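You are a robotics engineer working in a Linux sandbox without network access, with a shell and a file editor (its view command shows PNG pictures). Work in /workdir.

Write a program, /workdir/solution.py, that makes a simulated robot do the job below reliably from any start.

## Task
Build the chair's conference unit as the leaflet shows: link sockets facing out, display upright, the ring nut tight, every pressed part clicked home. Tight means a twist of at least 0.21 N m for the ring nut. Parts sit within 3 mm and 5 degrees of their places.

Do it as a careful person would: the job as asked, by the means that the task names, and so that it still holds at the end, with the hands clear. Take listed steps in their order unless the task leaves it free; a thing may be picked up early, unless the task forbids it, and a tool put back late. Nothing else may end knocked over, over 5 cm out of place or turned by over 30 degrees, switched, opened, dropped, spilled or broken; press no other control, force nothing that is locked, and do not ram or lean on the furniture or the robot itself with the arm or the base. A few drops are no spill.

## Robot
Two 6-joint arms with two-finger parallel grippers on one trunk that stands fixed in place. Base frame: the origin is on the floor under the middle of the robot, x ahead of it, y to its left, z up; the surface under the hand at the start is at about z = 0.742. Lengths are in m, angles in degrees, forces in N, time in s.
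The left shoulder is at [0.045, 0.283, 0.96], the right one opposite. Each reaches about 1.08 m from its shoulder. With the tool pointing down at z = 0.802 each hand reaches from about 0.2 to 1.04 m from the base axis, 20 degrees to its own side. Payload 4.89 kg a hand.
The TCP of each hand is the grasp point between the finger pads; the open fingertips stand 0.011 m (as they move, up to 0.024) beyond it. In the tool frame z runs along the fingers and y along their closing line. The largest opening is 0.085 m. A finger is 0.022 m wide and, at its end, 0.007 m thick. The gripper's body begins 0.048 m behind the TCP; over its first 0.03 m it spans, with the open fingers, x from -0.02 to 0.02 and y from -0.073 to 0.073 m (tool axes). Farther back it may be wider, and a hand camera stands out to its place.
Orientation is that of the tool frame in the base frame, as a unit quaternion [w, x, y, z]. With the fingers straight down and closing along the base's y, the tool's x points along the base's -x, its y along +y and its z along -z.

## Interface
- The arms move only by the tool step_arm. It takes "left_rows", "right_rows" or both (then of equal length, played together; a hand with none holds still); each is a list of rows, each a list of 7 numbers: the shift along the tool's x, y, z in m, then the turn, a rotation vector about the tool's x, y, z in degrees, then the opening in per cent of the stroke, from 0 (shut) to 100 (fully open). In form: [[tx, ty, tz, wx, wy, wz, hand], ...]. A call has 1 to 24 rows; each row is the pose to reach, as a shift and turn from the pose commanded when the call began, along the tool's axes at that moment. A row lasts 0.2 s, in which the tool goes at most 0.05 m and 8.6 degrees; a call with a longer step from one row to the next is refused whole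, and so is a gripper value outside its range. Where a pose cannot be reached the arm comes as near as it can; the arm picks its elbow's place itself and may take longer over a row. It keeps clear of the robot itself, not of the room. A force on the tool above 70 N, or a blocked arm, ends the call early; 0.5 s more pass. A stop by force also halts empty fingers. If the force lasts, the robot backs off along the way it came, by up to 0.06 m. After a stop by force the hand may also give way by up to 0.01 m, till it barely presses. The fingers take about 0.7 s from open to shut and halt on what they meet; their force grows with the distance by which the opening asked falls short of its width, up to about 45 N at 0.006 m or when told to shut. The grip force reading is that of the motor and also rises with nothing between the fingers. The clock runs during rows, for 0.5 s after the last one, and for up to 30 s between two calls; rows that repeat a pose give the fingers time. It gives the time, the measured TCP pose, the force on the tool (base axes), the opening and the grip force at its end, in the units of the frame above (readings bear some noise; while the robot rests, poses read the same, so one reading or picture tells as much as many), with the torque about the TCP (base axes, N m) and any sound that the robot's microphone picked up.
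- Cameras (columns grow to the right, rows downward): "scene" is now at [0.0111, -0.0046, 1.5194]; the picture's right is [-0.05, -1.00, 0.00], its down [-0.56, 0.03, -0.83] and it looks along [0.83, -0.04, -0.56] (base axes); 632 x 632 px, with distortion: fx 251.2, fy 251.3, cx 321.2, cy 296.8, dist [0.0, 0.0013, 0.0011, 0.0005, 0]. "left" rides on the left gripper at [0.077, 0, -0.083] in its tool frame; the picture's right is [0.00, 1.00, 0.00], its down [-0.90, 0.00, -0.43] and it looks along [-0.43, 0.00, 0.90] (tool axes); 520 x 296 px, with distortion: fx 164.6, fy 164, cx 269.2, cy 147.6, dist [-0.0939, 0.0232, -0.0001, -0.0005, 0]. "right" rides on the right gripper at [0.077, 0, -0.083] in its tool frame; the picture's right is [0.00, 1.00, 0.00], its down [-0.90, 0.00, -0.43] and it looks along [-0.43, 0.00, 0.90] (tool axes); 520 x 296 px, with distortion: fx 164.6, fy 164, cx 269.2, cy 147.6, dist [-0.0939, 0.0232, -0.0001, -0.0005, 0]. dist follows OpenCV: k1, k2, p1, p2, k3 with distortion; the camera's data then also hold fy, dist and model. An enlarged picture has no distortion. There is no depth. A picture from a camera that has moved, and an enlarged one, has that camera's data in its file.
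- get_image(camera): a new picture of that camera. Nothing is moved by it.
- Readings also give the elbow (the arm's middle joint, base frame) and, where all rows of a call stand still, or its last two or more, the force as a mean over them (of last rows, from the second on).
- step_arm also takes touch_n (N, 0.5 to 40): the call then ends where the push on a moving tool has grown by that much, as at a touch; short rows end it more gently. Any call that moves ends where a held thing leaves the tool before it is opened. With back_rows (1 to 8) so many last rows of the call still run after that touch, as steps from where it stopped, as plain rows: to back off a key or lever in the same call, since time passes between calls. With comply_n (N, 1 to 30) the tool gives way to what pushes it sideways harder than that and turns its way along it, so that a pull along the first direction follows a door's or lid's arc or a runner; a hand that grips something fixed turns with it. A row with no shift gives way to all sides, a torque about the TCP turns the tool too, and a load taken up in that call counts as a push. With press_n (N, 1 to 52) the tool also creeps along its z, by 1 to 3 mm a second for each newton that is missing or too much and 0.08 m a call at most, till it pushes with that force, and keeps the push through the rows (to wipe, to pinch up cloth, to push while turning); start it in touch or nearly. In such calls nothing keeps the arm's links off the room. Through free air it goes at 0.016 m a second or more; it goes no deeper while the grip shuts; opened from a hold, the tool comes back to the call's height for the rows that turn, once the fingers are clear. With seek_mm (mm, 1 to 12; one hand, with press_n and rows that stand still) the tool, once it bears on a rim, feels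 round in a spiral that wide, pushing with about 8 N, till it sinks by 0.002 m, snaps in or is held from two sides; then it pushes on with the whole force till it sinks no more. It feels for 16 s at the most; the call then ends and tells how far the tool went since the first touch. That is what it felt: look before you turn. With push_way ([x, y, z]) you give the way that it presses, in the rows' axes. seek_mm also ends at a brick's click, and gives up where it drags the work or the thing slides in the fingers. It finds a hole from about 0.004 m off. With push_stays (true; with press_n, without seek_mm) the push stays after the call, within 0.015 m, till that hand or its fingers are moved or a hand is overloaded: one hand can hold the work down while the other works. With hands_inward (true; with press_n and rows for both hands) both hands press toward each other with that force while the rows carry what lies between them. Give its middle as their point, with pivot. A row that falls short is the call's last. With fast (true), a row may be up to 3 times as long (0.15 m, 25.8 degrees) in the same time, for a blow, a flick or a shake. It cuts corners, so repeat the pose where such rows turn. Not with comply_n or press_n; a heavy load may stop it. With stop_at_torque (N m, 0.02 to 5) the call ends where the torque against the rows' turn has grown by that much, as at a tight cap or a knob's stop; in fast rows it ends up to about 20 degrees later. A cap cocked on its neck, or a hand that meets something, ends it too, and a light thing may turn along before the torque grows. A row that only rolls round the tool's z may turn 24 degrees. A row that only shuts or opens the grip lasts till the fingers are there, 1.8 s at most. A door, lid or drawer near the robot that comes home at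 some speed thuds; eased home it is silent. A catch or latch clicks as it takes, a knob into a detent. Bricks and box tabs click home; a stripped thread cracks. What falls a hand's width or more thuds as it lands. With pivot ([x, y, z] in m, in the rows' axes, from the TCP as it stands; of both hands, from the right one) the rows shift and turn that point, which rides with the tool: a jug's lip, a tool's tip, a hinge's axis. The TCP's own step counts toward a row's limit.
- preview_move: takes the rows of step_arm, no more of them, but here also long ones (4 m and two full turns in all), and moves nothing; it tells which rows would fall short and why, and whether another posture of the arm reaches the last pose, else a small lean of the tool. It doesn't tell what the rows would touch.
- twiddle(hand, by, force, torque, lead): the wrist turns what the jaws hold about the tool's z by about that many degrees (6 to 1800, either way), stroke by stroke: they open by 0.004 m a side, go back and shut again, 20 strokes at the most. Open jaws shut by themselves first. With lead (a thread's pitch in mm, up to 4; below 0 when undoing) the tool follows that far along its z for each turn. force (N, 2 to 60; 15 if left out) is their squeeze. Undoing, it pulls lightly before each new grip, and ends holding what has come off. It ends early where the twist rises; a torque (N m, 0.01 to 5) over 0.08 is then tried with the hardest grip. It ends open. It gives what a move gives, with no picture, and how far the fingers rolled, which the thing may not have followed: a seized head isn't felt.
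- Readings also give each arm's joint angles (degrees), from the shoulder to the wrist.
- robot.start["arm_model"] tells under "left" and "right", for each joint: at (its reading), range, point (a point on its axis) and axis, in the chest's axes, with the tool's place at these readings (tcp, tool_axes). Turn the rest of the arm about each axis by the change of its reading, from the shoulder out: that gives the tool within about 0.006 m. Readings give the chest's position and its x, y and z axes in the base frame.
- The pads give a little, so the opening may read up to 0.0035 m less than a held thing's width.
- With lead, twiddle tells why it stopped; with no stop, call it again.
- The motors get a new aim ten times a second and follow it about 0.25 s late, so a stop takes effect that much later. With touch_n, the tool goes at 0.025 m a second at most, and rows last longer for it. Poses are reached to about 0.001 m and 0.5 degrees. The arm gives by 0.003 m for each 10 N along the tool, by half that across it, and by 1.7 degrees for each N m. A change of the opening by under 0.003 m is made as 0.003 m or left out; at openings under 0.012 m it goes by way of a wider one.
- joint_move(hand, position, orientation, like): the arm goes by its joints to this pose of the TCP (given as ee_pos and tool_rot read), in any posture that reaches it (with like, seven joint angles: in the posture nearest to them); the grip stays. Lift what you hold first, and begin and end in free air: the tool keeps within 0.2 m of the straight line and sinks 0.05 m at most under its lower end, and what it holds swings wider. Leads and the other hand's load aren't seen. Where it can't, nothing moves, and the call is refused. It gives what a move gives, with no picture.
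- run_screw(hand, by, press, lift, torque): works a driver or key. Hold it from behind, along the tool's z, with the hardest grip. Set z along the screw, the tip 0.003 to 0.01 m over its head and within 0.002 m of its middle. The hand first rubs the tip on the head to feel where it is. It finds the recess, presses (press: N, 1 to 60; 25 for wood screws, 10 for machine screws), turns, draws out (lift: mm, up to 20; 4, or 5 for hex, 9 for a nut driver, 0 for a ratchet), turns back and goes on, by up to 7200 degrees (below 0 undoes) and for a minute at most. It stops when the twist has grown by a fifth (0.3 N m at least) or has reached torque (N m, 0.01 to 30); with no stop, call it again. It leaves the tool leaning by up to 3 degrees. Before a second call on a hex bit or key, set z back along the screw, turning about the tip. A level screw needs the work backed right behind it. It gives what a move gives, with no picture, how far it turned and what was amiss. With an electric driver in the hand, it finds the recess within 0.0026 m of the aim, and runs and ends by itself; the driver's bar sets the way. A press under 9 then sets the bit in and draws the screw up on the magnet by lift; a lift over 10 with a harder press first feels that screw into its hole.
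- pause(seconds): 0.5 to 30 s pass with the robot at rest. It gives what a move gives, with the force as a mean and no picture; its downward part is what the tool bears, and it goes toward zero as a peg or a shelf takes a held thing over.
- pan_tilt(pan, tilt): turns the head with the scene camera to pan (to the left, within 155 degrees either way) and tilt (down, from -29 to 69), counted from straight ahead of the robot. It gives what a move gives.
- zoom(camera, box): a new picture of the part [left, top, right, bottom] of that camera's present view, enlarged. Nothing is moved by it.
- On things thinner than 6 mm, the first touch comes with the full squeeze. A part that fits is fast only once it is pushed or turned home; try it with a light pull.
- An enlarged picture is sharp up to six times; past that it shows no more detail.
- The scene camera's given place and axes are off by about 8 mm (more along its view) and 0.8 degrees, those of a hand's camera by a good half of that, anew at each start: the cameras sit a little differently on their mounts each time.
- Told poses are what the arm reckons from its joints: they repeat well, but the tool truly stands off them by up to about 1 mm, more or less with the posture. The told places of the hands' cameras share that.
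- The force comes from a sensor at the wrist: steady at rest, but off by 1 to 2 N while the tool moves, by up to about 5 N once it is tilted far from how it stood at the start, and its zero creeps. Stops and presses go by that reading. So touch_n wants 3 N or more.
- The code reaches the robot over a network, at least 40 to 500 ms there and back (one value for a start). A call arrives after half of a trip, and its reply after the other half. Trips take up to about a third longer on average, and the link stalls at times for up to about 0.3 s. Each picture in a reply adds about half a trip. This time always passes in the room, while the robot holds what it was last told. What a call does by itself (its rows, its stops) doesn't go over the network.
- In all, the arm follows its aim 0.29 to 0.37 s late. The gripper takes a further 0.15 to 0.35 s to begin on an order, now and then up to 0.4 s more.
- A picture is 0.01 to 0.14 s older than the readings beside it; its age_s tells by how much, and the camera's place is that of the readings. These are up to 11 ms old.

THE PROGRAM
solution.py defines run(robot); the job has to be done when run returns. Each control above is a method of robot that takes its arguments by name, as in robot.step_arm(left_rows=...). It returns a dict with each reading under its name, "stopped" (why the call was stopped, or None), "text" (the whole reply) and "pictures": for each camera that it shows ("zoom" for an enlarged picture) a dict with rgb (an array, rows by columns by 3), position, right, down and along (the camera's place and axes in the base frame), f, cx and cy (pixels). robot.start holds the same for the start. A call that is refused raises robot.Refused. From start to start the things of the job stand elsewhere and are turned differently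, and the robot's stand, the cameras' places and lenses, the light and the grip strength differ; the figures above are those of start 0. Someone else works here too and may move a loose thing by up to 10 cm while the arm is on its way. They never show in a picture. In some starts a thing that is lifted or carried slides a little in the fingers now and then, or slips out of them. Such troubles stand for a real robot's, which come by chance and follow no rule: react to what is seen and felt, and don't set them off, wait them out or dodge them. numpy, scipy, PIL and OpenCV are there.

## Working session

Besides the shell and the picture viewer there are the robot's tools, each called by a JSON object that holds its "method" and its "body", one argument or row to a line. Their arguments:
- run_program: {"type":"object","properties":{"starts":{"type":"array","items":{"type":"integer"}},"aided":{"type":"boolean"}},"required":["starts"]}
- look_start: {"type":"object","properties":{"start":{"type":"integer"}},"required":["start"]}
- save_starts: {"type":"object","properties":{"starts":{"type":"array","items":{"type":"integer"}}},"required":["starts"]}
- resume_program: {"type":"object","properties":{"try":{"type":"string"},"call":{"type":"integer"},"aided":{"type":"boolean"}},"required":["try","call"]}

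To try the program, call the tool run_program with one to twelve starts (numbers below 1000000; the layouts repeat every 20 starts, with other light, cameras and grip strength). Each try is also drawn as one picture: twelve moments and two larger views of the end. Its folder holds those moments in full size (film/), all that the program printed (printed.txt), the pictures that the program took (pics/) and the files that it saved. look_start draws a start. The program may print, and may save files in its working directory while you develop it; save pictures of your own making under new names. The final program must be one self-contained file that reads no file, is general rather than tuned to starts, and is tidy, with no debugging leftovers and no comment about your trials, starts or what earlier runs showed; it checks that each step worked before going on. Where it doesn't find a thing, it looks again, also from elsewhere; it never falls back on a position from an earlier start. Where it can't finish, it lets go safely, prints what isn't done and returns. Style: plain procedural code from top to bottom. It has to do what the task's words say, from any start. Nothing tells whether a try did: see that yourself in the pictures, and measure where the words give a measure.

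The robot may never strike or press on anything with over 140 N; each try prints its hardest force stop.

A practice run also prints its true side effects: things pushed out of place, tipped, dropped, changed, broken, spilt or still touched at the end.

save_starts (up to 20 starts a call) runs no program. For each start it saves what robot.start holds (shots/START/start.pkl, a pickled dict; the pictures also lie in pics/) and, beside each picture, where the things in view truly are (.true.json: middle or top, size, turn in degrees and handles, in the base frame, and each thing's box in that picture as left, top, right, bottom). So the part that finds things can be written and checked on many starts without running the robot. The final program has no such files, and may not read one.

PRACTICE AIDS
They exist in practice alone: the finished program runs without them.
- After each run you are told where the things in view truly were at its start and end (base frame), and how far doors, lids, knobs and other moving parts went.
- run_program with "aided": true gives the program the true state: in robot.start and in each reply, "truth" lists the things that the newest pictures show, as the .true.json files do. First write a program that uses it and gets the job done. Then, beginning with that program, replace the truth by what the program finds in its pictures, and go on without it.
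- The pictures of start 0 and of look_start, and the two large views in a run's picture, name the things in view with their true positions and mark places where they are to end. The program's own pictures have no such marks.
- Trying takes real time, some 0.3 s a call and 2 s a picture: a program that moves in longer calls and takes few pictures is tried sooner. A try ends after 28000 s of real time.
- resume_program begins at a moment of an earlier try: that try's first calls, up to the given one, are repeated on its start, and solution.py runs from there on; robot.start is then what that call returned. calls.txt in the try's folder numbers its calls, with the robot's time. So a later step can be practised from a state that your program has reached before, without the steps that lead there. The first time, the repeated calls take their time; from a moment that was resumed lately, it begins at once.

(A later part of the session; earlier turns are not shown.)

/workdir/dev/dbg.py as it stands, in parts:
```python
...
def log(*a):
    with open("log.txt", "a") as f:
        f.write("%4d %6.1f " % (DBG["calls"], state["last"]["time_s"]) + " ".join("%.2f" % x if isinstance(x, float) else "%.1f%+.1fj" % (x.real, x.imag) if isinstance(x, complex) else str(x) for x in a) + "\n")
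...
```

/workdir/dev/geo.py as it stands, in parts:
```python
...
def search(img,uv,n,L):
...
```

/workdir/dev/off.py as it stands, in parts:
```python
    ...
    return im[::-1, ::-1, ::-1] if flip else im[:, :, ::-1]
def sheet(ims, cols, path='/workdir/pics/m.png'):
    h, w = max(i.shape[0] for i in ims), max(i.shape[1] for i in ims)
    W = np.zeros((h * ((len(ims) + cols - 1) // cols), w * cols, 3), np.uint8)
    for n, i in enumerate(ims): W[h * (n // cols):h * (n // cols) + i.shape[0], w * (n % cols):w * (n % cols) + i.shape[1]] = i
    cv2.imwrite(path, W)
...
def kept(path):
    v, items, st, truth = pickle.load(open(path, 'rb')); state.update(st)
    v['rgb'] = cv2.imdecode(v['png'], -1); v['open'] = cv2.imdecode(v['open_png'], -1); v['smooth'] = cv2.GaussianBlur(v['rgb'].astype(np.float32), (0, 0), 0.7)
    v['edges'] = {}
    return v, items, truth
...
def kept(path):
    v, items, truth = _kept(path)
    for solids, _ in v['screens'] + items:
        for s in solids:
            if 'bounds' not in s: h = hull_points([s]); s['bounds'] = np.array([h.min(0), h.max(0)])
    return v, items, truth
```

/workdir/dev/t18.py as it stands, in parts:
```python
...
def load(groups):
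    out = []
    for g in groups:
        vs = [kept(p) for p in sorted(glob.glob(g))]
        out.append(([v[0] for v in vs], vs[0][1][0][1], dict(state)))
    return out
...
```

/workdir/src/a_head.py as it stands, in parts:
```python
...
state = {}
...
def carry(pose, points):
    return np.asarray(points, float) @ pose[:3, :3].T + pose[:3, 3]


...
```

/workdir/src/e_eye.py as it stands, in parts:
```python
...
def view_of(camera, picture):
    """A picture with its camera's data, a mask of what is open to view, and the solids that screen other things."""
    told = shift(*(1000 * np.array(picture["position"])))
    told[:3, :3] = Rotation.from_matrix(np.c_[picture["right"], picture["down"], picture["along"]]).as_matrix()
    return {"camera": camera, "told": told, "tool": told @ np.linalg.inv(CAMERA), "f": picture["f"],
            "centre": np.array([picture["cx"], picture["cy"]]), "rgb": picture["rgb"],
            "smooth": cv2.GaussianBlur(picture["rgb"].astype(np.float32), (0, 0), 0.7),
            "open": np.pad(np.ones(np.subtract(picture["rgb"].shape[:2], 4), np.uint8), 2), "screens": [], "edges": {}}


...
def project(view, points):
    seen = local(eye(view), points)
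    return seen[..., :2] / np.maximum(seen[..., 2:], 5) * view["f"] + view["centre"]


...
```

{"method": "run_program", "body": {
  "starts": [108,109,110,111,112,113,114,115,116,117],
  "aided": false
}}

```text
start 108: the program ran to its end; ended at 1372 s after 844 calls; force stops 0; side effects: none; picture: runs/025_start108/film.png
truly, at the start (base frame, m): unit shell middle [0.873, 0.092, 0.768], turned -71.0 degrees; steel ballast middle [0.946, -0.083, 0.753], turned -78.0 degrees; main board middle [0.727, 0.309, 0.751], turned -117.0 degrees; link socket block middle [0.935, -0.159, 0.752], turned -65.0 degrees; link socket block middle [0.872, -0.247, 0.752], turned -107.0 degrees; loudspeaker driver middle [0.951, -0.314, 0.757], turned -98.0 degrees; top cover middle [0.925, 0.332, 0.753], turned -94.0 degrees; display module middle [0.818, 0.478, 0.749], turned -109.0 degrees; ring nut middle [0.856, -0.069, 0.747], turned -65.0 degrees; speaker grille middle [0.838, -0.141, 0.749], turned -103.0 degrees; green vote key middle [0.77, -0.116, 0.748], turned -100.0 degrees; yellow vote key middle [0.726, -0.071, 0.748], turned -79.0 degrees; orange vote key middle [0.78, -0.058, 0.748], turned -78.0 degrees; blue priority key middle [0.811, -0.231, 0.748], turned -47.0 degrees; red talk key middle [0.671, -0.276, 0.748], turned -92.0 degrees; volume knob middle [0.888, -0.205, 0.75], turned -94.0 degrees
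truly, at the end (base frame, m): unit shell middle [0.873, 0.092, 0.768], turned -71.0 degrees; main board middle [0.886, 0.053, 0.764], turned -71.0 degrees; link socket block middle [0.936, 0.119, 0.758], turned -72.0 degrees; loudspeaker driver middle [0.885, 0.157, 0.763], turned -64.0 degrees; top cover middle [0.889, 0.097, 0.782], turned -71.0 degrees; display module middle [0.906, 0.06, 0.774], turned -71.0 degrees; ring nut middle [0.954, 0.041, 0.789], turned -96.0 degrees; speaker grille middle [0.885, 0.157, 0.787], turned -84.0 degrees; green vote key middle [0.824, 0.16, 0.791], turned -111.0 degrees; yellow vote key middle [0.833, 0.133, 0.791], turned -81.0 degrees; orange vote key middle [0.842, 0.107, 0.791], turned -59.0 degrees; blue priority key middle [0.855, 0.071, 0.791], turned -71.0 degrees; red talk key middle [0.871, 0.023, 0.79], turned -71.0 degrees; volume knob middle [0.93, 0.12, 0.792], turned -60.0 degrees; short gooseneck middle [0.954, 0.041, 0.914], turned 169.0 degrees; foam windshield middle [0.954, 0.041, 1.037], turned -77.0 degrees
Trouble: the board has slid in the fingers
SLIP blue key [ 808.9 -233.5  850.4]
Trouble: the right arm was stopped: stopped in row 5 (right hand): the held thing left the tool; the commande
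SLIP yellow key [766.6  39.7 850.1]
Trouble: the left arm was stopped: stopped in row 4 (left hand): the held thing left the tool; the commanded 
SLIP yellow key [ 627.2 -210.2  849.9]
Trouble: the left arm was stopped: stopped in row 4 (left hand): the held thing left the tool; the commanded 
The conference unit is built.
t=1372 calls=844 cpu=69

start 109: the program ran to its end; ended at 901 s after 516 calls; force stops 0; side effects: none; picture: runs/025_start109/film.png
truly, at the start (base frame, m): unit shell middle [0.889, 0.032, 0.768], turned -112.0 degrees; steel ballast middle [0.954, -0.141, 0.753], turned -69.0 degrees; main board middle [0.804, 0.235, 0.751], turned -109.0 degrees; link socket block middle [0.938, -0.244, 0.752], turned -87.0 degrees; link socket block middle [0.947, -0.321, 0.752], turned -88.0 degrees; loudspeaker driver middle [1.005, -0.255, 0.757], turned -122.0 degrees; top cover middle [0.973, 0.324, 0.753], turned -106.0 degrees; display module middle [0.796, 0.391, 0.749], turned -118.0 degrees; ring nut middle [0.825, -0.13, 0.747], turned -76.0 degrees; speaker grille middle [0.822, -0.228, 0.749], turned -92.0 degrees; green vote key middle [0.89, -0.165, 0.748], turned -124.0 degrees; yellow vote key middle [0.658, -0.201, 0.748], turned -90.0 degrees; orange vote key middle [0.77, -0.123, 0.748], turned -127.0 degrees; blue priority key middle [0.627, -0.26, 0.748], turned -88.0 degrees; red talk key middle [0.722, -0.361, 0.748], turned -121.0 degrees; volume knob middle [0.702, -0.219, 0.75], turned -128.0 degrees
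truly, at the end (base frame, m): unit shell middle [0.888, 0.032, 0.768], turned -112.0 degrees; steel ballast middle [0.887, 0.087, 0.759], turned -112.0 degrees; main board middle [0.873, -0.005, 0.764], turned -112.0 degrees; link socket block middle [0.939, -0.023, 0.758], turned -112.0 degrees; link socket block middle [0.953, 0.012, 0.758], turned -113.0 degrees; loudspeaker driver middle [0.941, 0.073, 0.763], turned -99.0 degrees; top cover middle [0.904, 0.026, 0.782], turned -112.0 degrees; display module middle [0.893, -0.013, 0.774], turned -112.0 degrees; ring nut middle [0.916, -0.059, 0.789], turned -75.0 degrees; speaker grille middle [0.941, 0.074, 0.787], turned -69.0 degrees; green vote key middle [0.896, 0.116, 0.791], turned -101.0 degrees; yellow vote key middle [0.886, 0.09, 0.79], turned -67.0 degrees; orange vote key middle [0.875, 0.064, 0.791], turned -119.0 degrees; blue priority key middle [0.861, 0.028, 0.791], turned -112.0 degrees; red talk key middle [0.842, -0.018, 0.791], turned -112.0 degrees; volume knob middle [0.95, 0.016, 0.792], turned -104.0 degrees
The conference unit is built.
t=901 calls=516 cpu=22

start 110: the program ran to its end; ended at 915 s after 543 calls; force stops 0; side effects: none; picture: runs/025_start110/film.png
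truly, at the start (base frame, m): unit shell middle [0.845, -0.029, 0.768], turned -106.0 degrees; steel ballast middle [0.954, -0.119, 0.753], turned -104.0 degrees; main board middle [0.828, 0.191, 0.751], turned -114.0 degrees; link socket block middle [0.866, -0.304, 0.752], turned -96.0 degrees; link socket block middle [0.962, -0.295, 0.752], turned -103.0 degrees; loudspeaker driver middle [0.943, -0.478, 0.757], turned -126.0 degrees; top cover middle [1.014, 0.186, 0.753], turned -106.0 degrees; display module middle [0.92, 0.311, 0.749], turned -109.0 degrees; ring nut middle [0.871, -0.203, 0.747], turned -139.0 degrees; speaker grille middle [0.806, -0.305, 0.749], turned -98.0 degrees; green vote key middle [0.729, -0.214, 0.748], turned -106.0 degrees; yellow vote key middle [0.825, -0.248, 0.748], turned -105.0 degrees; orange vote key middle [0.864, -0.25, 0.748], turned -68.0 degrees; blue priority key middle [0.646, -0.333, 0.748], turned -77.0 degrees; red talk key middle [0.672, -0.273, 0.748], turned -95.0 degrees; volume knob middle [0.791, -0.367, 0.75], turned -139.0 degrees
truly, at the end (base frame, m): unit shell middle [0.847, -0.068, 0.768], turned -106.0 degrees; main board middle [0.836, -0.106, 0.764], turned -106.0 degrees; link socket block middle [0.904, -0.117, 0.758], turned -105.0 degrees; link socket block middle [0.914, -0.08, 0.758], turned -107.0 degrees; loudspeaker driver middle [0.893, -0.021, 0.763], turned -97.0 degrees; top cover middle [0.863, -0.072, 0.782], turned -106.0 degrees; display module middle [0.856, -0.112, 0.774], turned -105.0 degrees; ring nut middle [0.885, -0.155, 0.789], turned 154.0 degrees; speaker grille middle [0.894, -0.021, 0.787], turned -69.0 degrees; green vote key middle [0.845, 0.016, 0.791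], turned -61.0 degrees; yellow vote key middle [0.838, -0.011, 0.791], turned -61.0 degrees; orange vote key middle [0.83, -0.038, 0.79], turned -39.0 degrees; blue priority key middle [0.82, -0.075, 0.791], turned -106.0 degrees; red talk key middle [0.806, -0.123, 0.79], turned -106.0 degrees; volume knob middle [0.91, -0.077, 0.792], turned -124.0 degrees; short gooseneck middle [0.885, -0.155, 0.914], turned -165.0 degrees
Trouble: the views of the shell do not agree
The conference unit is built.
t=915 calls=543 cpu=28

start 111: the program ran to its end; ended at 869 s after 529 calls; force stops 0; side effects: none; picture: runs/025_start111/film.png
truly, at the start (base frame, m): unit shell middle [0.857, 0.104, 0.768], turned -87.0 degrees; steel ballast middle [0.972, -0.098, 0.753], turned -65.0 degrees; main board middle [0.739, 0.313, 0.751], turned -97.0 degrees; link socket block middle [1.008, -0.2, 0.752], turned -47.0 degrees; link socket block middle [0.9, -0.28, 0.752], turned -103.0 degrees; loudspeaker driver middle [0.999, -0.317, 0.757], turned -71.0 degrees; top cover middle [0.972, 0.336, 0.753], turned -92.0 degrees; display module middle [0.852, 0.381, 0.749], turned -113.0 degrees; ring nut middle [0.842, -0.052, 0.747], turned -99.0 degrees; speaker grille middle [0.869, -0.127, 0.749], turned -105.0 degrees; green vote key middle [0.759, -0.128, 0.748], turned -98.0 degrees; yellow vote key middle [0.773, -0.227, 0.748], turned -96.0 degrees; orange vote key middle [0.77, -0.032, 0.748], turned -74.0 degrees; blue priority key middle [0.691, -0.165, 0.748], turned -110.0 degrees; red talk key middle [0.688, -0.316, 0.748], turned -95.0 degrees; volume knob middle [0.723, -0.224, 0.75], turned -82.0 degrees
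truly, at the end (base frame, m): unit shell middle [0.857, 0.104, 0.768], turned -87.0 degrees; main board middle [0.859, 0.064, 0.764], turned -87.0 degrees; link socket block middle [0.924, 0.114, 0.758], turned -89.0 degrees; link socket block middle [0.926, 0.076, 0.758], turned -87.0 degrees; loudspeaker driver middle [0.886, 0.164, 0.763], turned -37.0 degrees; top cover middle [0.873, 0.105, 0.782], turned -87.0 degrees; display module middle [0.88, 0.065, 0.774], turned -86.0 degrees; ring nut middle [0.921, 0.034, 0.789], turned -74.0 degrees; speaker grille middle [0.885, 0.164, 0.787], turned -72.0 degrees; green vote key middle [0.827, 0.182, 0.791], turned -124.0 degrees; yellow vote key middle [0.829, 0.155, 0.79], turned -47.0 degrees; orange vote key middle [0.83, 0.127, 0.79], turned -56.0 degrees; blue priority key middle [0.833, 0.089, 0.79], turned -86.0 degrees; red talk key middle [0.836, 0.039, 0.79], turned -86.0 degrees; volume knob middle [0.918, 0.116, 0.792], turned -48.0 degrees; short gooseneck middle [0.921, 0.034, 0.914], turned 168.0 degrees
The conference unit is built.
t=869 calls=529 cpu=23

start 112: the program ran to its end; ended at 1323 s after 671 calls; force stops 0; side effects: none; picture: runs/025_start112/film.png
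truly, at the start (base frame, m): unit shell middle [0.905, 0.116, 0.768], turned -107.0 degrees; steel ballast middle [0.982, -0.088, 0.753], turned -126.0 degrees; main board middle [0.742, 0.257, 0.751], turned -88.0 degrees; link socket block middle [1.003, -0.158, 0.752], turned -94.0 degrees; link socket block middle [0.94, -0.229, 0.752], turned -116.0 degrees; loudspeaker driver middle [0.927, -0.288, 0.757], turned -113.0 degrees; top cover middle [0.961, 0.393, 0.753], turned -84.0 degrees; display module middle [0.758, 0.452, 0.749], turned -73.0 degrees; ring nut middle [0.917, -0.055, 0.747], turned -102.0 degrees; speaker grille middle [0.875, -0.157, 0.749], turned -89.0 degrees; green vote key middle [0.857, -0.091, 0.748], turned -106.0 degrees; yellow vote key middle [0.768, -0.098, 0.748], turned -105.0 degrees; orange vote key middle [0.842, -0.056, 0.748], turned -97.0 degrees; blue priority key middle [0.798, -0.273, 0.748], turned -83.0 degrees; red talk key middle [0.751, -0.285, 0.748], turned -84.0 degrees; volume knob middle [0.823, -0.229, 0.75], turned -78.0 degrees
truly, at the end (base frame, m): unit shell middle [0.904, 0.117, 0.768], turned -107.0 degrees; steel ballast middle [0.897, 0.172, 0.759], turned -107.0 degrees; main board middle [0.891, 0.079, 0.764], turned -107.0 degrees; link socket block middle [0.959, 0.066, 0.758], turned -107.0 degrees; loudspeaker driver middle [0.951, 0.163, 0.763], turned -70.0 degrees; top cover middle [0.919, 0.112, 0.782], turned -107.0 degrees; display module middle [0.911, 0.072, 0.774], turned -106.0 degrees; ring nut middle [0.94, 0.029, 0.789], turned -109.0 degrees; speaker grille middle [0.951, 0.163, 0.787], turned -77.0 degrees; green vote key middle [0.903, 0.201, 0.79], turned -33.0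 degrees; yellow vote key middle [0.895, 0.174, 0.791], turned -32.0 degrees; blue priority key middle [0.875, 0.111, 0.79], turned -107.0 degrees; red talk key middle [0.861, 0.063, 0.791], turned -107.0 degrees; volume knob middle [0.965, 0.106, 0.792], turned -49.0 degrees; short gooseneck middle [0.94, 0.029, 0.914], turned -167.0 degrees; foam windshield middle [0.94, 0.029, 1.037], turned -62.0 degrees
Trouble: the grille has slid in the fingers
The conference unit is built.
t=1323 calls=671 cpu=52

start 113: the program ran to its end; ended at 1181 s after 714 calls; force stops 0; side effects: none; picture: runs/025_start113/film.png
truly, at the start (base frame, m): unit shell middle [0.877, 0.046, 0.768], turned -93.0 degrees; steel ballast middle [0.93, -0.147, 0.753], turned -70.0 degrees; main board middle [0.789, 0.246, 0.751], turned -109.0 degrees; link socket block middle [1.011, -0.172, 0.752], turned -102.0 degrees; link socket block middle [0.982, -0.245, 0.752], turned -76.0 degrees; loudspeaker driver middle [0.969, -0.373, 0.757], turned -83.0 degrees; top cover middle [0.966, 0.295, 0.753], turned -112.0 degrees; display module middle [0.775, 0.388, 0.749], turned -115.0 degrees; ring nut middle [0.836, -0.164, 0.747], turned -99.0 degrees; speaker grille middle [0.84, -0.244, 0.749], turned -105.0 degrees; green vote key middle [0.835, -0.12, 0.748], turned -64.0 degrees; yellow vote key middle [0.638, -0.138, 0.748], turned -87.0 degrees; orange vote key middle [0.776, -0.084, 0.748], turned -70.0 degrees; blue priority key middle [0.676, -0.196, 0.748], turned -70.0 degrees; red talk key middle [0.651, -0.305, 0.748], turned -70.0 degrees; volume knob middle [0.871, -0.329, 0.75], turned -90.0 degrees
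truly, at the end (base frame, m): unit shell middle [0.877, 0.046, 0.768], turned -94.0 degrees; main board middle [0.874, 0.006, 0.764], turned -94.0 degrees; loudspeaker driver middle [0.913, 0.102, 0.763], turned -56.0 degrees; top cover middle [0.893, 0.044, 0.782], turned -93.0 degrees; display module middle [0.895, 0.004, 0.774], turned -93.0 degrees; ring nut middle [0.933, -0.032, 0.789], turned -96.0 degrees; speaker grille middle [0.913, 0.101, 0.787], turned -93.0 degrees; yellow vote key middle [0.856, 0.099, 0.79], turned -60.0 degrees; blue priority key middle [0.852, 0.033, 0.79], turned -93.0 degrees; red talk key middle [0.849, -0.017, 0.791], turned -93.0 degrees; volume knob middle [0.94, 0.049, 0.792], turned -63.0 degrees; short gooseneck middle [0.933, -0.032, 0.914], turned -168.0 degrees; foam windshield middle [0.933, -0.032, 1.037], turned -65.0 degrees
SLIP ballast [857.5  70.  850.6]
Trouble: the right arm was stopped: stopped in row 7 (right hand): the held thing left the tool; the commande
SLIP ballast [660.5   0.6 849.1]
Trouble: the left arm was stopped: stopped in row 4 (left hand): the held thing left the tool; the commanded 
Trouble: the socket 2 has slid in the fingers
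Trouble: the orange key is not rightly in the fingers
The conference unit is built.
t=1181 calls=714 cpu=94

start 114: the program ran to its end; ended at 950 s after 511 calls; force stops 0; side effects: none; picture: runs/025_start114/film.png
truly, at the start (base frame, m): unit shell middle [0.874, -0.027, 0.768], turned -104.0 degrees; steel ballast middle [0.924, -0.277, 0.753], turned -68.0 degrees; main board middle [0.755, 0.105, 0.751], turned -110.0 degrees; link socket block middle [0.93, -0.351, 0.752], turned -97.0 degrees; link socket block middle [0.833, -0.435, 0.752], turned -108.0 degrees; loudspeaker driver middle [0.973, -0.451, 0.757], turned -77.0 degrees; top cover middle [1.015, 0.212, 0.753], turned -94.0 degrees; display module middle [0.814, 0.267, 0.749], turned -119.0 degrees; ring nut middle [0.832, -0.239, 0.747], turned -141.0 degrees; speaker grille middle [0.832, -0.318, 0.749], turned -118.0 degrees; green vote key middle [0.882, -0.185, 0.748], turned -94.0 degrees; yellow vote key middle [0.71, -0.302, 0.748], turned -79.0 degrees; orange vote key middle [0.788, -0.19, 0.748], turned -82.0 degrees; blue priority key middle [0.633, -0.276, 0.748], turned -106.0 degrees; red talk key middle [0.719, -0.475, 0.748], turned -101.0 degrees; volume knob middle [0.758, -0.368, 0.75], turned -112.0 degrees
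truly, at the end (base frame, m): unit shell middle [0.874, -0.027, 0.768], turned -104.0 degrees; steel ballast middle [0.865, 0.027, 0.759], turned -105.0 degrees; main board middle [0.864, -0.066, 0.764], turned -104.0 degrees; link socket block middle [0.932, -0.075, 0.758], turned -104.0 degrees; link socket block middle [0.941, -0.038, 0.758], turned -104.0 degrees; loudspeaker driver middle [0.92, 0.021, 0.763], turned -31.0 degrees; top cover middle [0.89, -0.031, 0.782], turned -104.0 degrees; display module middle [0.884, -0.071, 0.774], turned -104.0 degrees; ring nut middle [0.914, -0.114, 0.789], turned -132.0 degrees; speaker grille middle [0.92, 0.021, 0.787], turned -87.0 degrees; green vote key middle [0.87, 0.056, 0.791], turned -48.0 degrees; yellow vote key middle [0.863, 0.029, 0.791], turned -37.0 degrees; orange vote key middle [0.857, 0.002, 0.79], turned -51.0 degrees; blue priority key middle [0.847, -0.035, 0.79], turned -104.0 degrees; red talk key middle [0.835, -0.083, 0.791], turned -104.0 degrees; volume knob middle [0.937, -0.035, 0.792], turned -97.0 degrees
The conference unit is built.
t=950 calls=511 cpu=25

start 115: the program ran to its end; ended at 998 s after 614 calls; force stops 0; side effects: none; picture: runs/025_start115/film.png
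truly, at the start (base frame, m): unit shell middle [0.865, 0.156, 0.768], turned -91.0 degrees; steel ballast middle [0.939, -0.022, 0.753], turned -48.0 degrees; main board middle [0.662, 0.309, 0.751], turned -82.0 degrees; link socket block middle [0.88, -0.023, 0.752], turned -57.0 degrees; link socket block middle [0.964, -0.081, 0.752], turned -113.0 degrees; loudspeaker driver middle [1.015, -0.187, 0.757], turned -113.0 degrees; top cover middle [0.912, 0.457, 0.753], turned -63.0 degrees; display module middle [0.685, 0.472, 0.749], turned -54.0 degrees; ring nut middle [0.823, -0.001, 0.747], turned -95.0 degrees; speaker grille middle [0.875, -0.093, 0.749], turned -90.0 degrees; green vote key middle [0.817, -0.075, 0.748], turned -66.0 degrees; yellow vote key middle [0.806, -0.142, 0.748], turned -69.0 degrees; orange vote key middle [0.779, 0.014, 0.748], turned -77.0 degrees; blue priority key middle [0.73, -0.156, 0.748], turned -110.0 degrees; red talk key middle [0.67, -0.154, 0.748], turned -96.0 degrees; volume knob middle [0.732, -0.106, 0.75], turned -76.0 degrees
truly, at the end (base frame, m): unit shell middle [0.864, 0.156, 0.768], turned -92.0 degrees; steel ballast middle [0.844, 0.207, 0.759], turned -92.0 degrees; main board middle [0.863, 0.116, 0.764], turned -92.0 degrees; link socket block middle [0.932, 0.16, 0.758], turned -91.0 degrees; link socket block middle [0.931, 0.121, 0.758], turned -92.0 degrees; loudspeaker driver middle [0.898, 0.213, 0.763], turned -114.0 degrees; top cover middle [0.88, 0.156, 0.782], turned -92.0 degrees; display module middle [0.884, 0.115, 0.774], turned -92.0 degrees; ring nut middle [0.922, 0.08, 0.789], turned -117.0 degrees; speaker grille middle [0.898, 0.213, 0.787], turned -62.0 degrees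; green vote key middle [0.842, 0.237, 0.791], turned -98.0 degrees; yellow vote key middle [0.841, 0.209, 0.791], turned -101.0 degrees; orange vote key middle [0.84, 0.181, 0.79], turned -63.0 degrees; blue priority key middle [0.839, 0.143, 0.79], turned -92.0 degrees; red talk key middle [0.837, 0.093, 0.791], turned -92.0 degrees; volume knob middle [0.927, 0.162, 0.792], turned -48.0 degrees
Trouble: the display has slid in the fingers
Trouble: the display has slid in the fingers
The conference unit is built.
t=998 calls=614 cpu=64

start 116: the program ran to its end; ended at 1024 s after 583 calls; force stops 0; side effects: none; picture: runs/025_start116/film.png
truly, at the start (base frame, m): unit shell middle [0.877, -0.016, 0.768], turned -134.0 degrees; steel ballast middle [0.938, -0.233, 0.753], turned -97.0 degrees; main board middle [0.81, 0.207, 0.751], turned -104.0 degrees; link socket block middle [1.015, -0.256, 0.752], turned -110.0 degrees; link socket block middle [0.881, -0.284, 0.752], turned -116.0 degrees; loudspeaker driver middle [0.958, -0.4, 0.757], turned -119.0 degrees; top cover middle [0.988, 0.236, 0.753], turned -96.0 degrees; display module middle [0.804, 0.339, 0.749], turned -88.0 degrees; ring nut middle [0.839, -0.201, 0.747], turned -106.0 degrees; speaker grille middle [0.813, -0.276, 0.749], turned -126.0 degrees; green vote key middle [0.757, -0.228, 0.748], turned -128.0 degrees; yellow vote key middle [0.799, -0.333, 0.748], turned -100.0 degrees; orange vote key middle [0.759, -0.163, 0.748], turned -111.0 degrees; blue priority key middle [0.699, -0.248, 0.748], turned -126.0 degrees; red talk key middle [0.744, -0.426, 0.748], turned -112.0 degrees; volume knob middle [0.763, -0.369, 0.75], turned -106.0 degrees
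truly, at the end (base frame, m): unit shell middle [0.878, -0.016, 0.768], turned -133.0 degrees; steel ballast middle [0.897, 0.035, 0.759], turned -133.0 degrees; main board middle [0.851, -0.045, 0.764], turned -133.0 degrees; link socket block middle [0.905, -0.085, 0.758], turned -133.0 degrees; loudspeaker driver middle [0.942, 0.004, 0.763], turned -97.0 degrees; top cover middle [0.89, -0.027, 0.782], turned -133.0 degrees; display module middle [0.866, -0.059, 0.774], turned -133.0 degrees; ring nut middle [0.871, -0.111, 0.789], turned -97.0 degrees; speaker grille middle [0.941, 0.004, 0.787], turned -100.0 degrees; green vote key middle [0.915, 0.059, 0.791], turned -96.0 degrees; yellow vote key middle [0.896, 0.039, 0.79], turned -68.0 degrees; orange vote key middle [0.876, 0.018, 0.79], turned -109.0 degrees; blue priority key middle [0.85, -0.009, 0.791], turned -133.0 degrees; red talk key middle [0.816, -0.046, 0.791], turned -133.0 degrees; volume knob middle [0.929, -0.053, 0.792], turned -90.0 degrees; short gooseneck middle [0.871, -0.111, 0.914], turned -163.0 degrees
SLIP driver [935.7   0.6 809.6]
Trouble: the right arm was stopped: stopped in row 6 (right hand): the held thing left the tool; the commande
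SLIP None [936.1   0.9 843.1]
Trouble: the right arm was stopped: stopped in row 2 (right hand): the held thing left the tool; the commande
SLIP grille [ 809.2 -276.5  850.6]
Trouble: the right arm was stopped: stopped in row 5 (right hand): the held thing left the tool; the commande
The conference unit is built.
t=1024 calls=583 cpu=60

start 117: the program ran to its end; ended at 902 s after 565 calls; force stops 0; side effects: none; picture: runs/025_start117/film.png
truly, at the start (base frame, m): unit shell middle [0.747, 0.385, 0.768], turned -79.0 degrees; steel ballast middle [0.898, 0.201, 0.753], turned -88.0 degrees; main board middle [0.64, 0.544, 0.751], turned -80.0 degrees; link socket block middle [1.007, 0.152, 0.752], turned -62.0 degrees; link socket block middle [0.93, 0.126, 0.752], turned -111.0 degrees; loudspeaker driver middle [0.974, -0.002, 0.757], turned -83.0 degrees; top cover middle [0.746, 0.672, 0.753], turned -70.0 degrees; display module middle [0.514, 0.651, 0.749], turned -80.0 degrees; ring nut middle [0.76, 0.245, 0.747], turned -51.0 degrees; speaker grille middle [0.831, 0.181, 0.749], turned -54.0 degrees; green vote key middle [0.658, 0.243, 0.748], turned -74.0 degrees; yellow vote key middle [0.699, 0.12, 0.748], turned -61.0 degrees; orange vote key middle [0.708, 0.196, 0.748], turned -80.0 degrees; blue priority key middle [0.816, 0.106, 0.748], turned -67.0 degrees; red talk key middle [0.723, -0.053, 0.748], turned -71.0 degrees; volume knob middle [0.887, 0.031, 0.75], turned -75.0 degrees
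truly, at the end (base frame, m): unit shell middle [0.747, 0.386, 0.768], turned -79.0 degrees; steel ballast middle [0.716, 0.431, 0.759], turned -79.0 degrees; main board middle [0.754, 0.347, 0.764], turned -79.0 degrees; link socket block middle [0.812, 0.405, 0.758], turned -78.0 degrees; loudspeaker driver middle [0.767, 0.449, 0.763], turned -26.0 degrees; top cover middle [0.763, 0.389, 0.782], turned -79.0 degrees; display module middle [0.775, 0.351, 0.774], turned -79.0 degrees; ring nut middle [0.82, 0.325, 0.789], turned -4.0 degrees; speaker grille middle [0.767, 0.449, 0.787], turned -27.0 degrees; green vote key middle [0.707, 0.46, 0.79], turned 24.0 degrees; yellow vote key middle [0.712, 0.432, 0.79], turned 31.0 degrees; orange vote key middle [0.718, 0.405, 0.791], turned -53.0 degrees; blue priority key middle [0.725, 0.367, 0.791], turned -79.0 degrees; red talk key middle [0.735, 0.318, 0.791], turned -78.0 degrees; volume knob middle [0.806, 0.406, 0.792], turned -49.0 degrees; short gooseneck middle [0.82, 0.325, 0.914], turned 177.0 degrees
SLIP blue key [734.4 303.9 850.4]
Trouble: the left arm was stopped: stopped in row 6 (left hand): the held thing left the tool; the commanded 
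Trouble: the yellow key is not rightly in the fingers
The conference unit is built.
t=902 calls=565 cpu=38
```

```bash
cd /workdir; cat > dev/check.py <<'EOF'
# per run: which pressed parts snapped, nut torque, pecks, time per part
import sys, re
PRESSED = ("display", "grille", "knob", "red key", "blue key", "orange key", "yellow key", "green key", "gooseneck", "foam")
for d in sys.argv[1:]:
    part, snaps, pecks, takes, firm, other = None, set(), {}, {}, None, []
    for line in open(d + '/log.txt'):
        m = re.search(r'TAKE (.*) (left|right) ', line)
        if m: part = m[1]; takes[part] = takes.get(part, 0) + 1
        if 'heard' in line:
            if 'snap' in line or 'click' in line: snaps.add(part)
            else: other.append((part, line.split('heard: ')[1].split()[0]))
        if ' peck ' in line: pecks[part] = pecks.get(part, 0) + 1
        if ' firm ' in line: firm = line.split('firm')[1].strip()
    print(d[-8:], 'unclicked', [p for p in PRESSED if p not in snaps], 'pecks', {k: v for k, v in pecks.items() if v > 1}, 'takes', {k: v for k, v in takes.items() if v > 1}, re.sub(' +', ' ', firm or '')[-24:], {o[1] for o in other})
EOF
python3 dev/check.py runs/02[45]_*; sed -n '/TAKE driver/,/TAKE ballast/p' runs/025_start116/log.txt | grep -v TRUTH | cut -c1-150; python3 - <<'EOF'
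import cv2, glob, numpy as np
im = cv2.imread(sorted(glob.glob('/workdir/runs/025_start113/film/*'))[-1]); print(im.shape)
print(sorted(glob.glob('/workdir/runs/025_start113/pics/*'))[-4:], len(glob.glob('/workdir/runs/025_start113/pics/*')))
EOF
```

```text
start100 unclicked [] pecks {} takes {} .22 0.18 0.06 0.22 0.35] set()
start101 unclicked [] pecks {} takes {'display': 2} [0. 0.34] set()
start102 unclicked [] pecks {'ballast': 2} takes {'knob': 2, 'blue key': 2, 'yellow key': 2, 'gooseneck': 2} [0. 0.24 0.38] set()
start103 unclicked [] pecks {} takes {'socket 1': 3, 'cover': 2, 'knob': 2} [0. 0.28 0.37] set()
start104 unclicked [] pecks {'foam': 2} takes {'driver': 2, 'gooseneck': 2} [0. 0.2 0.33] set()
start105 unclicked [] pecks {} takes {'driver': 2, 'socket 1': 2, 'display': 2, 'foam': 3} [0. 0.29 0.35] {'thud'}
start106 unclicked [] pecks {} takes {'cover': 2, 'blue key': 2} [0. 0.38] set()
start107 unclicked [] pecks {} takes {} .12 0.06 0.19 0.32 0.35] set()
start108 unclicked [] pecks {} takes {'board': 2, 'blue key': 4, 'yellow key': 6} [0. 0.33 0.4 ] 29.70 set()
start109 unclicked [] pecks {} takes {} [0. 0.22 0.35] 29.30 set()
start110 unclicked [] pecks {} takes {} .07 0.18 0.3 0.36] 28.80 set()
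start111 unclicked [] pecks {} takes {} .2 0.25 0.27 0.42] 29.20 set()
start112 unclicked [] pecks {} takes {'driver': 2, 'socket 1': 2, 'socket 2': 2, 'grille': 2} 26 0.04 0.26 0.4 ] 28.80 set()
start113 unclicked [] pecks {} takes {'ballast': 4, 'socket 2': 2, 'orange key': 2} 14 0.23 0.32 0.4 ] 29.20 set()
start114 unclicked [] pecks {'ballast': 3} takes {} [0. 0.4] 29.10 set()
start115 unclicked [] pecks {} takes {'display': 3} 0. 0.22 0.32 0.39] 28.80 set()
start116 unclicked [] pecks {} takes {'ballast': 2, 'grille': 2} 09 0.15 0.28 0.36] 28.70 set()
start117 unclicked [] pecks {} takes {'blue key': 2, 'yellow key': 2} 14 0.27 0.27 0.37] 28.80 {'thud'}
  54  100.0 TAKE driver right 5 25 25 3.51
  56  104.2 seen [-0.15  3.1   0.    0.    0.   -0.  ] 0.89 T-
  59  111.6 shut 44.40 37.40 [ 0.27 -0.11 -0.18  0.02 -0.18  0.11]
  60  111.6 gripped [ 0.08 -0.36  0.57 -0.09  0.13 -0.  ] 0.81 slide 0.32 0.09 T-
  63  117.2 in hand [-0.01 -0.77  0.23 -0.28 -0.05 -0.  ] 0.87 slide 0.19 0.28 T-
  64  117.2 unit [ 0.7  -0.27 -0.09  0.01  0.    0.19] 0.82
  65  119.5 !  stopped in row 6 (right hand): the held thing left the tool; the commanded pose is now the measured one
  65  119.5 SLIP [935.7   0.6 809.6] stopped in row 6 (right hand): the held thing left the tool; the commanded pose is now the measured one 33.30
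  65  119.5 TROUBLE the right arm was stopped: stopped in row 6 (right hand): the held thing left the tool; the commanded pose is now the measured one
  68  123.2 !  stopped in row 2 (right hand): the held thing left the tool; the commanded pose is now the measured one
  68  123.2 SLIP [936.1   0.9 843.1] stopped in row 2 (right hand): the held thing left the tool; the commanded pose is now the measured one 0.00
  68  123.2 TROUBLE the right arm was stopped: stopped in row 2 (right hand): the held thing left the tool; the commanded pose is now the measured one
  81  133.6 trace scene [-0.77  0.29 -0.    0.   -0.   -0.3 ] 0.80
  81  133.6 THINGS missing ['driver'] {'shell': (889, -27, -133), 'cover': (990, 237, -96), 'leaflet': (1144, 17, -92), 'board': (811, 208, -104), 'go
  83  145.8 strays [(0.52, [947.0, 7.0, 754.0])]
  90  158.4 ROUND driver [946.8    6.72 754.19] 45.80
  90  158.4 lies [(1, 749, 0.87, 76), (1, 749, 0.87, 76), (1, 749, 0.87, 75), (1, 749, 0.87, 75)]
  90  158.4 INSPECT driver [946.8    6.72 754.19] [941.07   3.66 763.82] 0.57 0.87 []
  94  181.7 TAKE ballast right 46 5 5 7.13
(400, 640, 3)
['/workdir/runs/025_start113/pics/750_zoom.json', '/workdir/runs/025_start113/pics/750_zoom.png', '/workdir/runs/025_start113/pics/751_zoom.json', '/workdir/runs/025_start113/pics/751_zoom.png'] 386
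```

```bash
cd /workdir; cat > dev/ends.py <<'EOF'
# contact sheet: the last look at the unit from above (before the foam) and the end of the film
import cv2, glob, sys, json, numpy as np
tiles = []
for d in sys.argv[1:]:
    js = sorted(glob.glob(d + '/pics/*.json'), key=lambda p: int(p.split('/')[-1].split('_')[0]))
    pick = [p for p in js if 1.15 < json.load(open(p))['position'][2] < 1.4 and json.load(open(p))['along'][2] < -0.85]
    a = cv2.imread((pick[0] if pick else js[-2]).replace('.json', '.png'))[::-1, ::-1]
    h, w = a.shape[:2]; a = cv2.resize(a[:, (w - int(1.2 * h)) // 2:][:, :int(1.2 * h)], (264, 220), interpolation=cv2.INTER_AREA)
    b = cv2.imread(d + '/film.png')[690:830, 220:400]; b = cv2.imread(sorted(glob.glob(d + '/film/*'))[-1])[110:230, 220:370]
    t = np.hstack([a, cv2.resize(b, (275, 220), interpolation=cv2.INTER_CUBIC)]).copy()
    cv2.putText(t, d.split('start')[1], (4, 16), 0, 0.6, (0, 255, 255), 2); tiles.append(t)
tiles += [0 * tiles[0]] * (-len(tiles) % 3)
cv2.imwrite('/workdir/pics/m.png', np.vstack([np.hstack(tiles[k:k + 3]) for k in range(0, len(tiles), 3)]))
EOF
python3 dev/ends.py runs/025_*; grep "TAKE" runs/025_start112/log.txt | cut -c1-70 | head -12; sed -n '/TAKE blue key/,/TAKE green key/p' runs/025_start108/log.txt | grep -E "TAKE|INSPECT|TROUBLE" | cut -c1-120
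```

```text
  53  108.9 TAKE driver right 86 5 5 6.32
  77  164.8 TAKE driver left 3 15 15 3.13
 106  218.4 TAKE ballast left 8 40 40 12.50
 131  259.8 TAKE socket 1 right 5 25 25 10.75
 157  317.6 TAKE socket 1 left 4 20 20 4.55
 184  367.4 TAKE socket 2 right 2 10 10 9.44
 210  425.1 TAKE socket 2 left 4 20 20 5.16
 237  474.0 TAKE board left 2 10 10 1.03
 261  513.2 TAKE display left 2 10 10 1.10
 286  557.7 TAKE cover left 3 15 15 2.65
 310  597.7 TAKE grille left 5 25 25 4.89
 359  687.1 TAKE grille left 4 20 20 6.88
 448  706.2 TAKE blue key right 3 15 15 3.74
 456  725.3 TROUBLE the right arm was stopped: stopped in row 5 (right hand): the held thing left the tool; the commande
 475  753.2 INSPECT blue key [ 791.97 -252.86  747.91] [ 791.73 -252.17  748.32] 179.95 0.77 []
 475  753.2 TAKE blue key right 0 15 62 11.46
 508  810.5 INSPECT blue key [ 630.   -285.    751.76] [ 631.91 -284.42  751.11] 89.87 0.94 []
 508  810.5 TAKE blue key right 1 15 52 8.03
 541  867.8 INSPECT blue key [ 630.   -210.    750.89] [ 633.27 -209.52  748.67] 0.06 0.91 []
 541  867.8 TAKE blue key right 4 20 20 2.04
 562  900.7 TAKE orange key right 3 15 15 1.86
 582  928.8 TAKE yellow key left 0 0 0 2.19
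 595  954.3 TROUBLE the left arm was stopped: stopped in row 4 (left hand): the held thing left the tool; the commanded 
 614  983.5 INSPECT yellow key [725.59  22.39 747.91] [723.74  22.14 750.67] 89.79 0.87 []
 614  983.5 TAKE yellow key right 11 60 8 10.01
 649 1047.2 INSPECT yellow key [ 630.  -210.   750.3] [ 627.43 -210.45  748.42] 0.15 0.88 []
 649 1047.2 TAKE yellow key left 1 5 5 2.33
 659 1069.3 TROUBLE the left arm was stopped: stopped in row 4 (left hand): the held thing left the tool; the commanded 
 679 1098.8 INSPECT yellow key [ 652.85 -238.04  747.91] [ 652.96 -237.77  748.28] 179.98 0.85 []
 679 1098.8 TAKE yellow key right 10 60 16 10.85
 712 1154.2 INSPECT yellow key [ 615.   -285.    751.21] [ 613.16 -286.47  750.6 ] 89.87 0.82 []
 712 1154.2 TAKE yellow key right 13 50 18 8.80
 746 1210.2 INSPECT yellow key [ 615.   -285.    750.59] [ 611.57 -284.88  748.44] 0.03 0.89 []
 746 1210.2 TAKE yellow key left 2 10 10 2.70
 769 1253.6 TAKE green key left 1 5 5 0.34
```

View /workdir/pics/m.png

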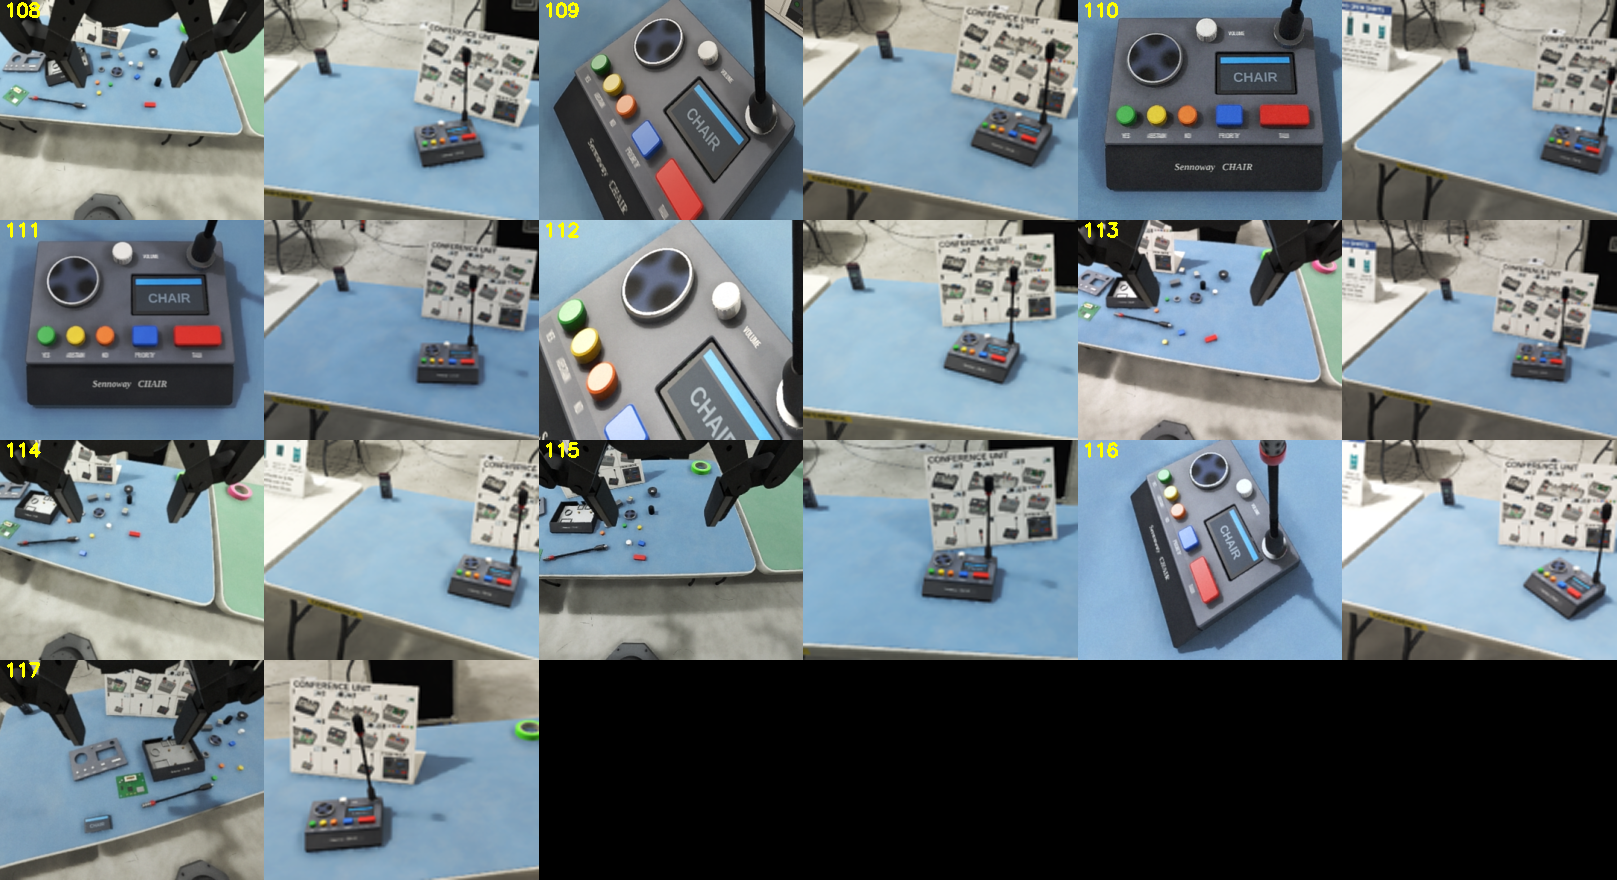

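```bash
cd /workdir; export OMP_NUM_THREADS=1; cat > dev/t32.py <<'EOF'
exec(open('/workdir/dev/off.py').read())
ims = []
for s in (104, 117, 110, 116):
    v, items, _ = kept(sorted(glob.glob('/workdir/runs/02[45]_start%d/v_*things.pkl' % s))[0])
    L = state['where']['leaflet']
    q = project(v, carry(L, [[-215, 117, 266], [215, 117, 266], [215, -31, 0], [-215, -31, 0]])).astype(np.float32)
    ims.append(cv2.warpPerspective(v['rgb'], cv2.getPerspectiveTransform(q, np.float32([[0, 0], [800, 0], [800, 560], [0, 560]])), (800, 560), flags=cv2.INTER_CUBIC)[:, :, ::-1])
sheet(ims, 2)
EOF
python3 dev/t32.py
```

```text
(no output)
```

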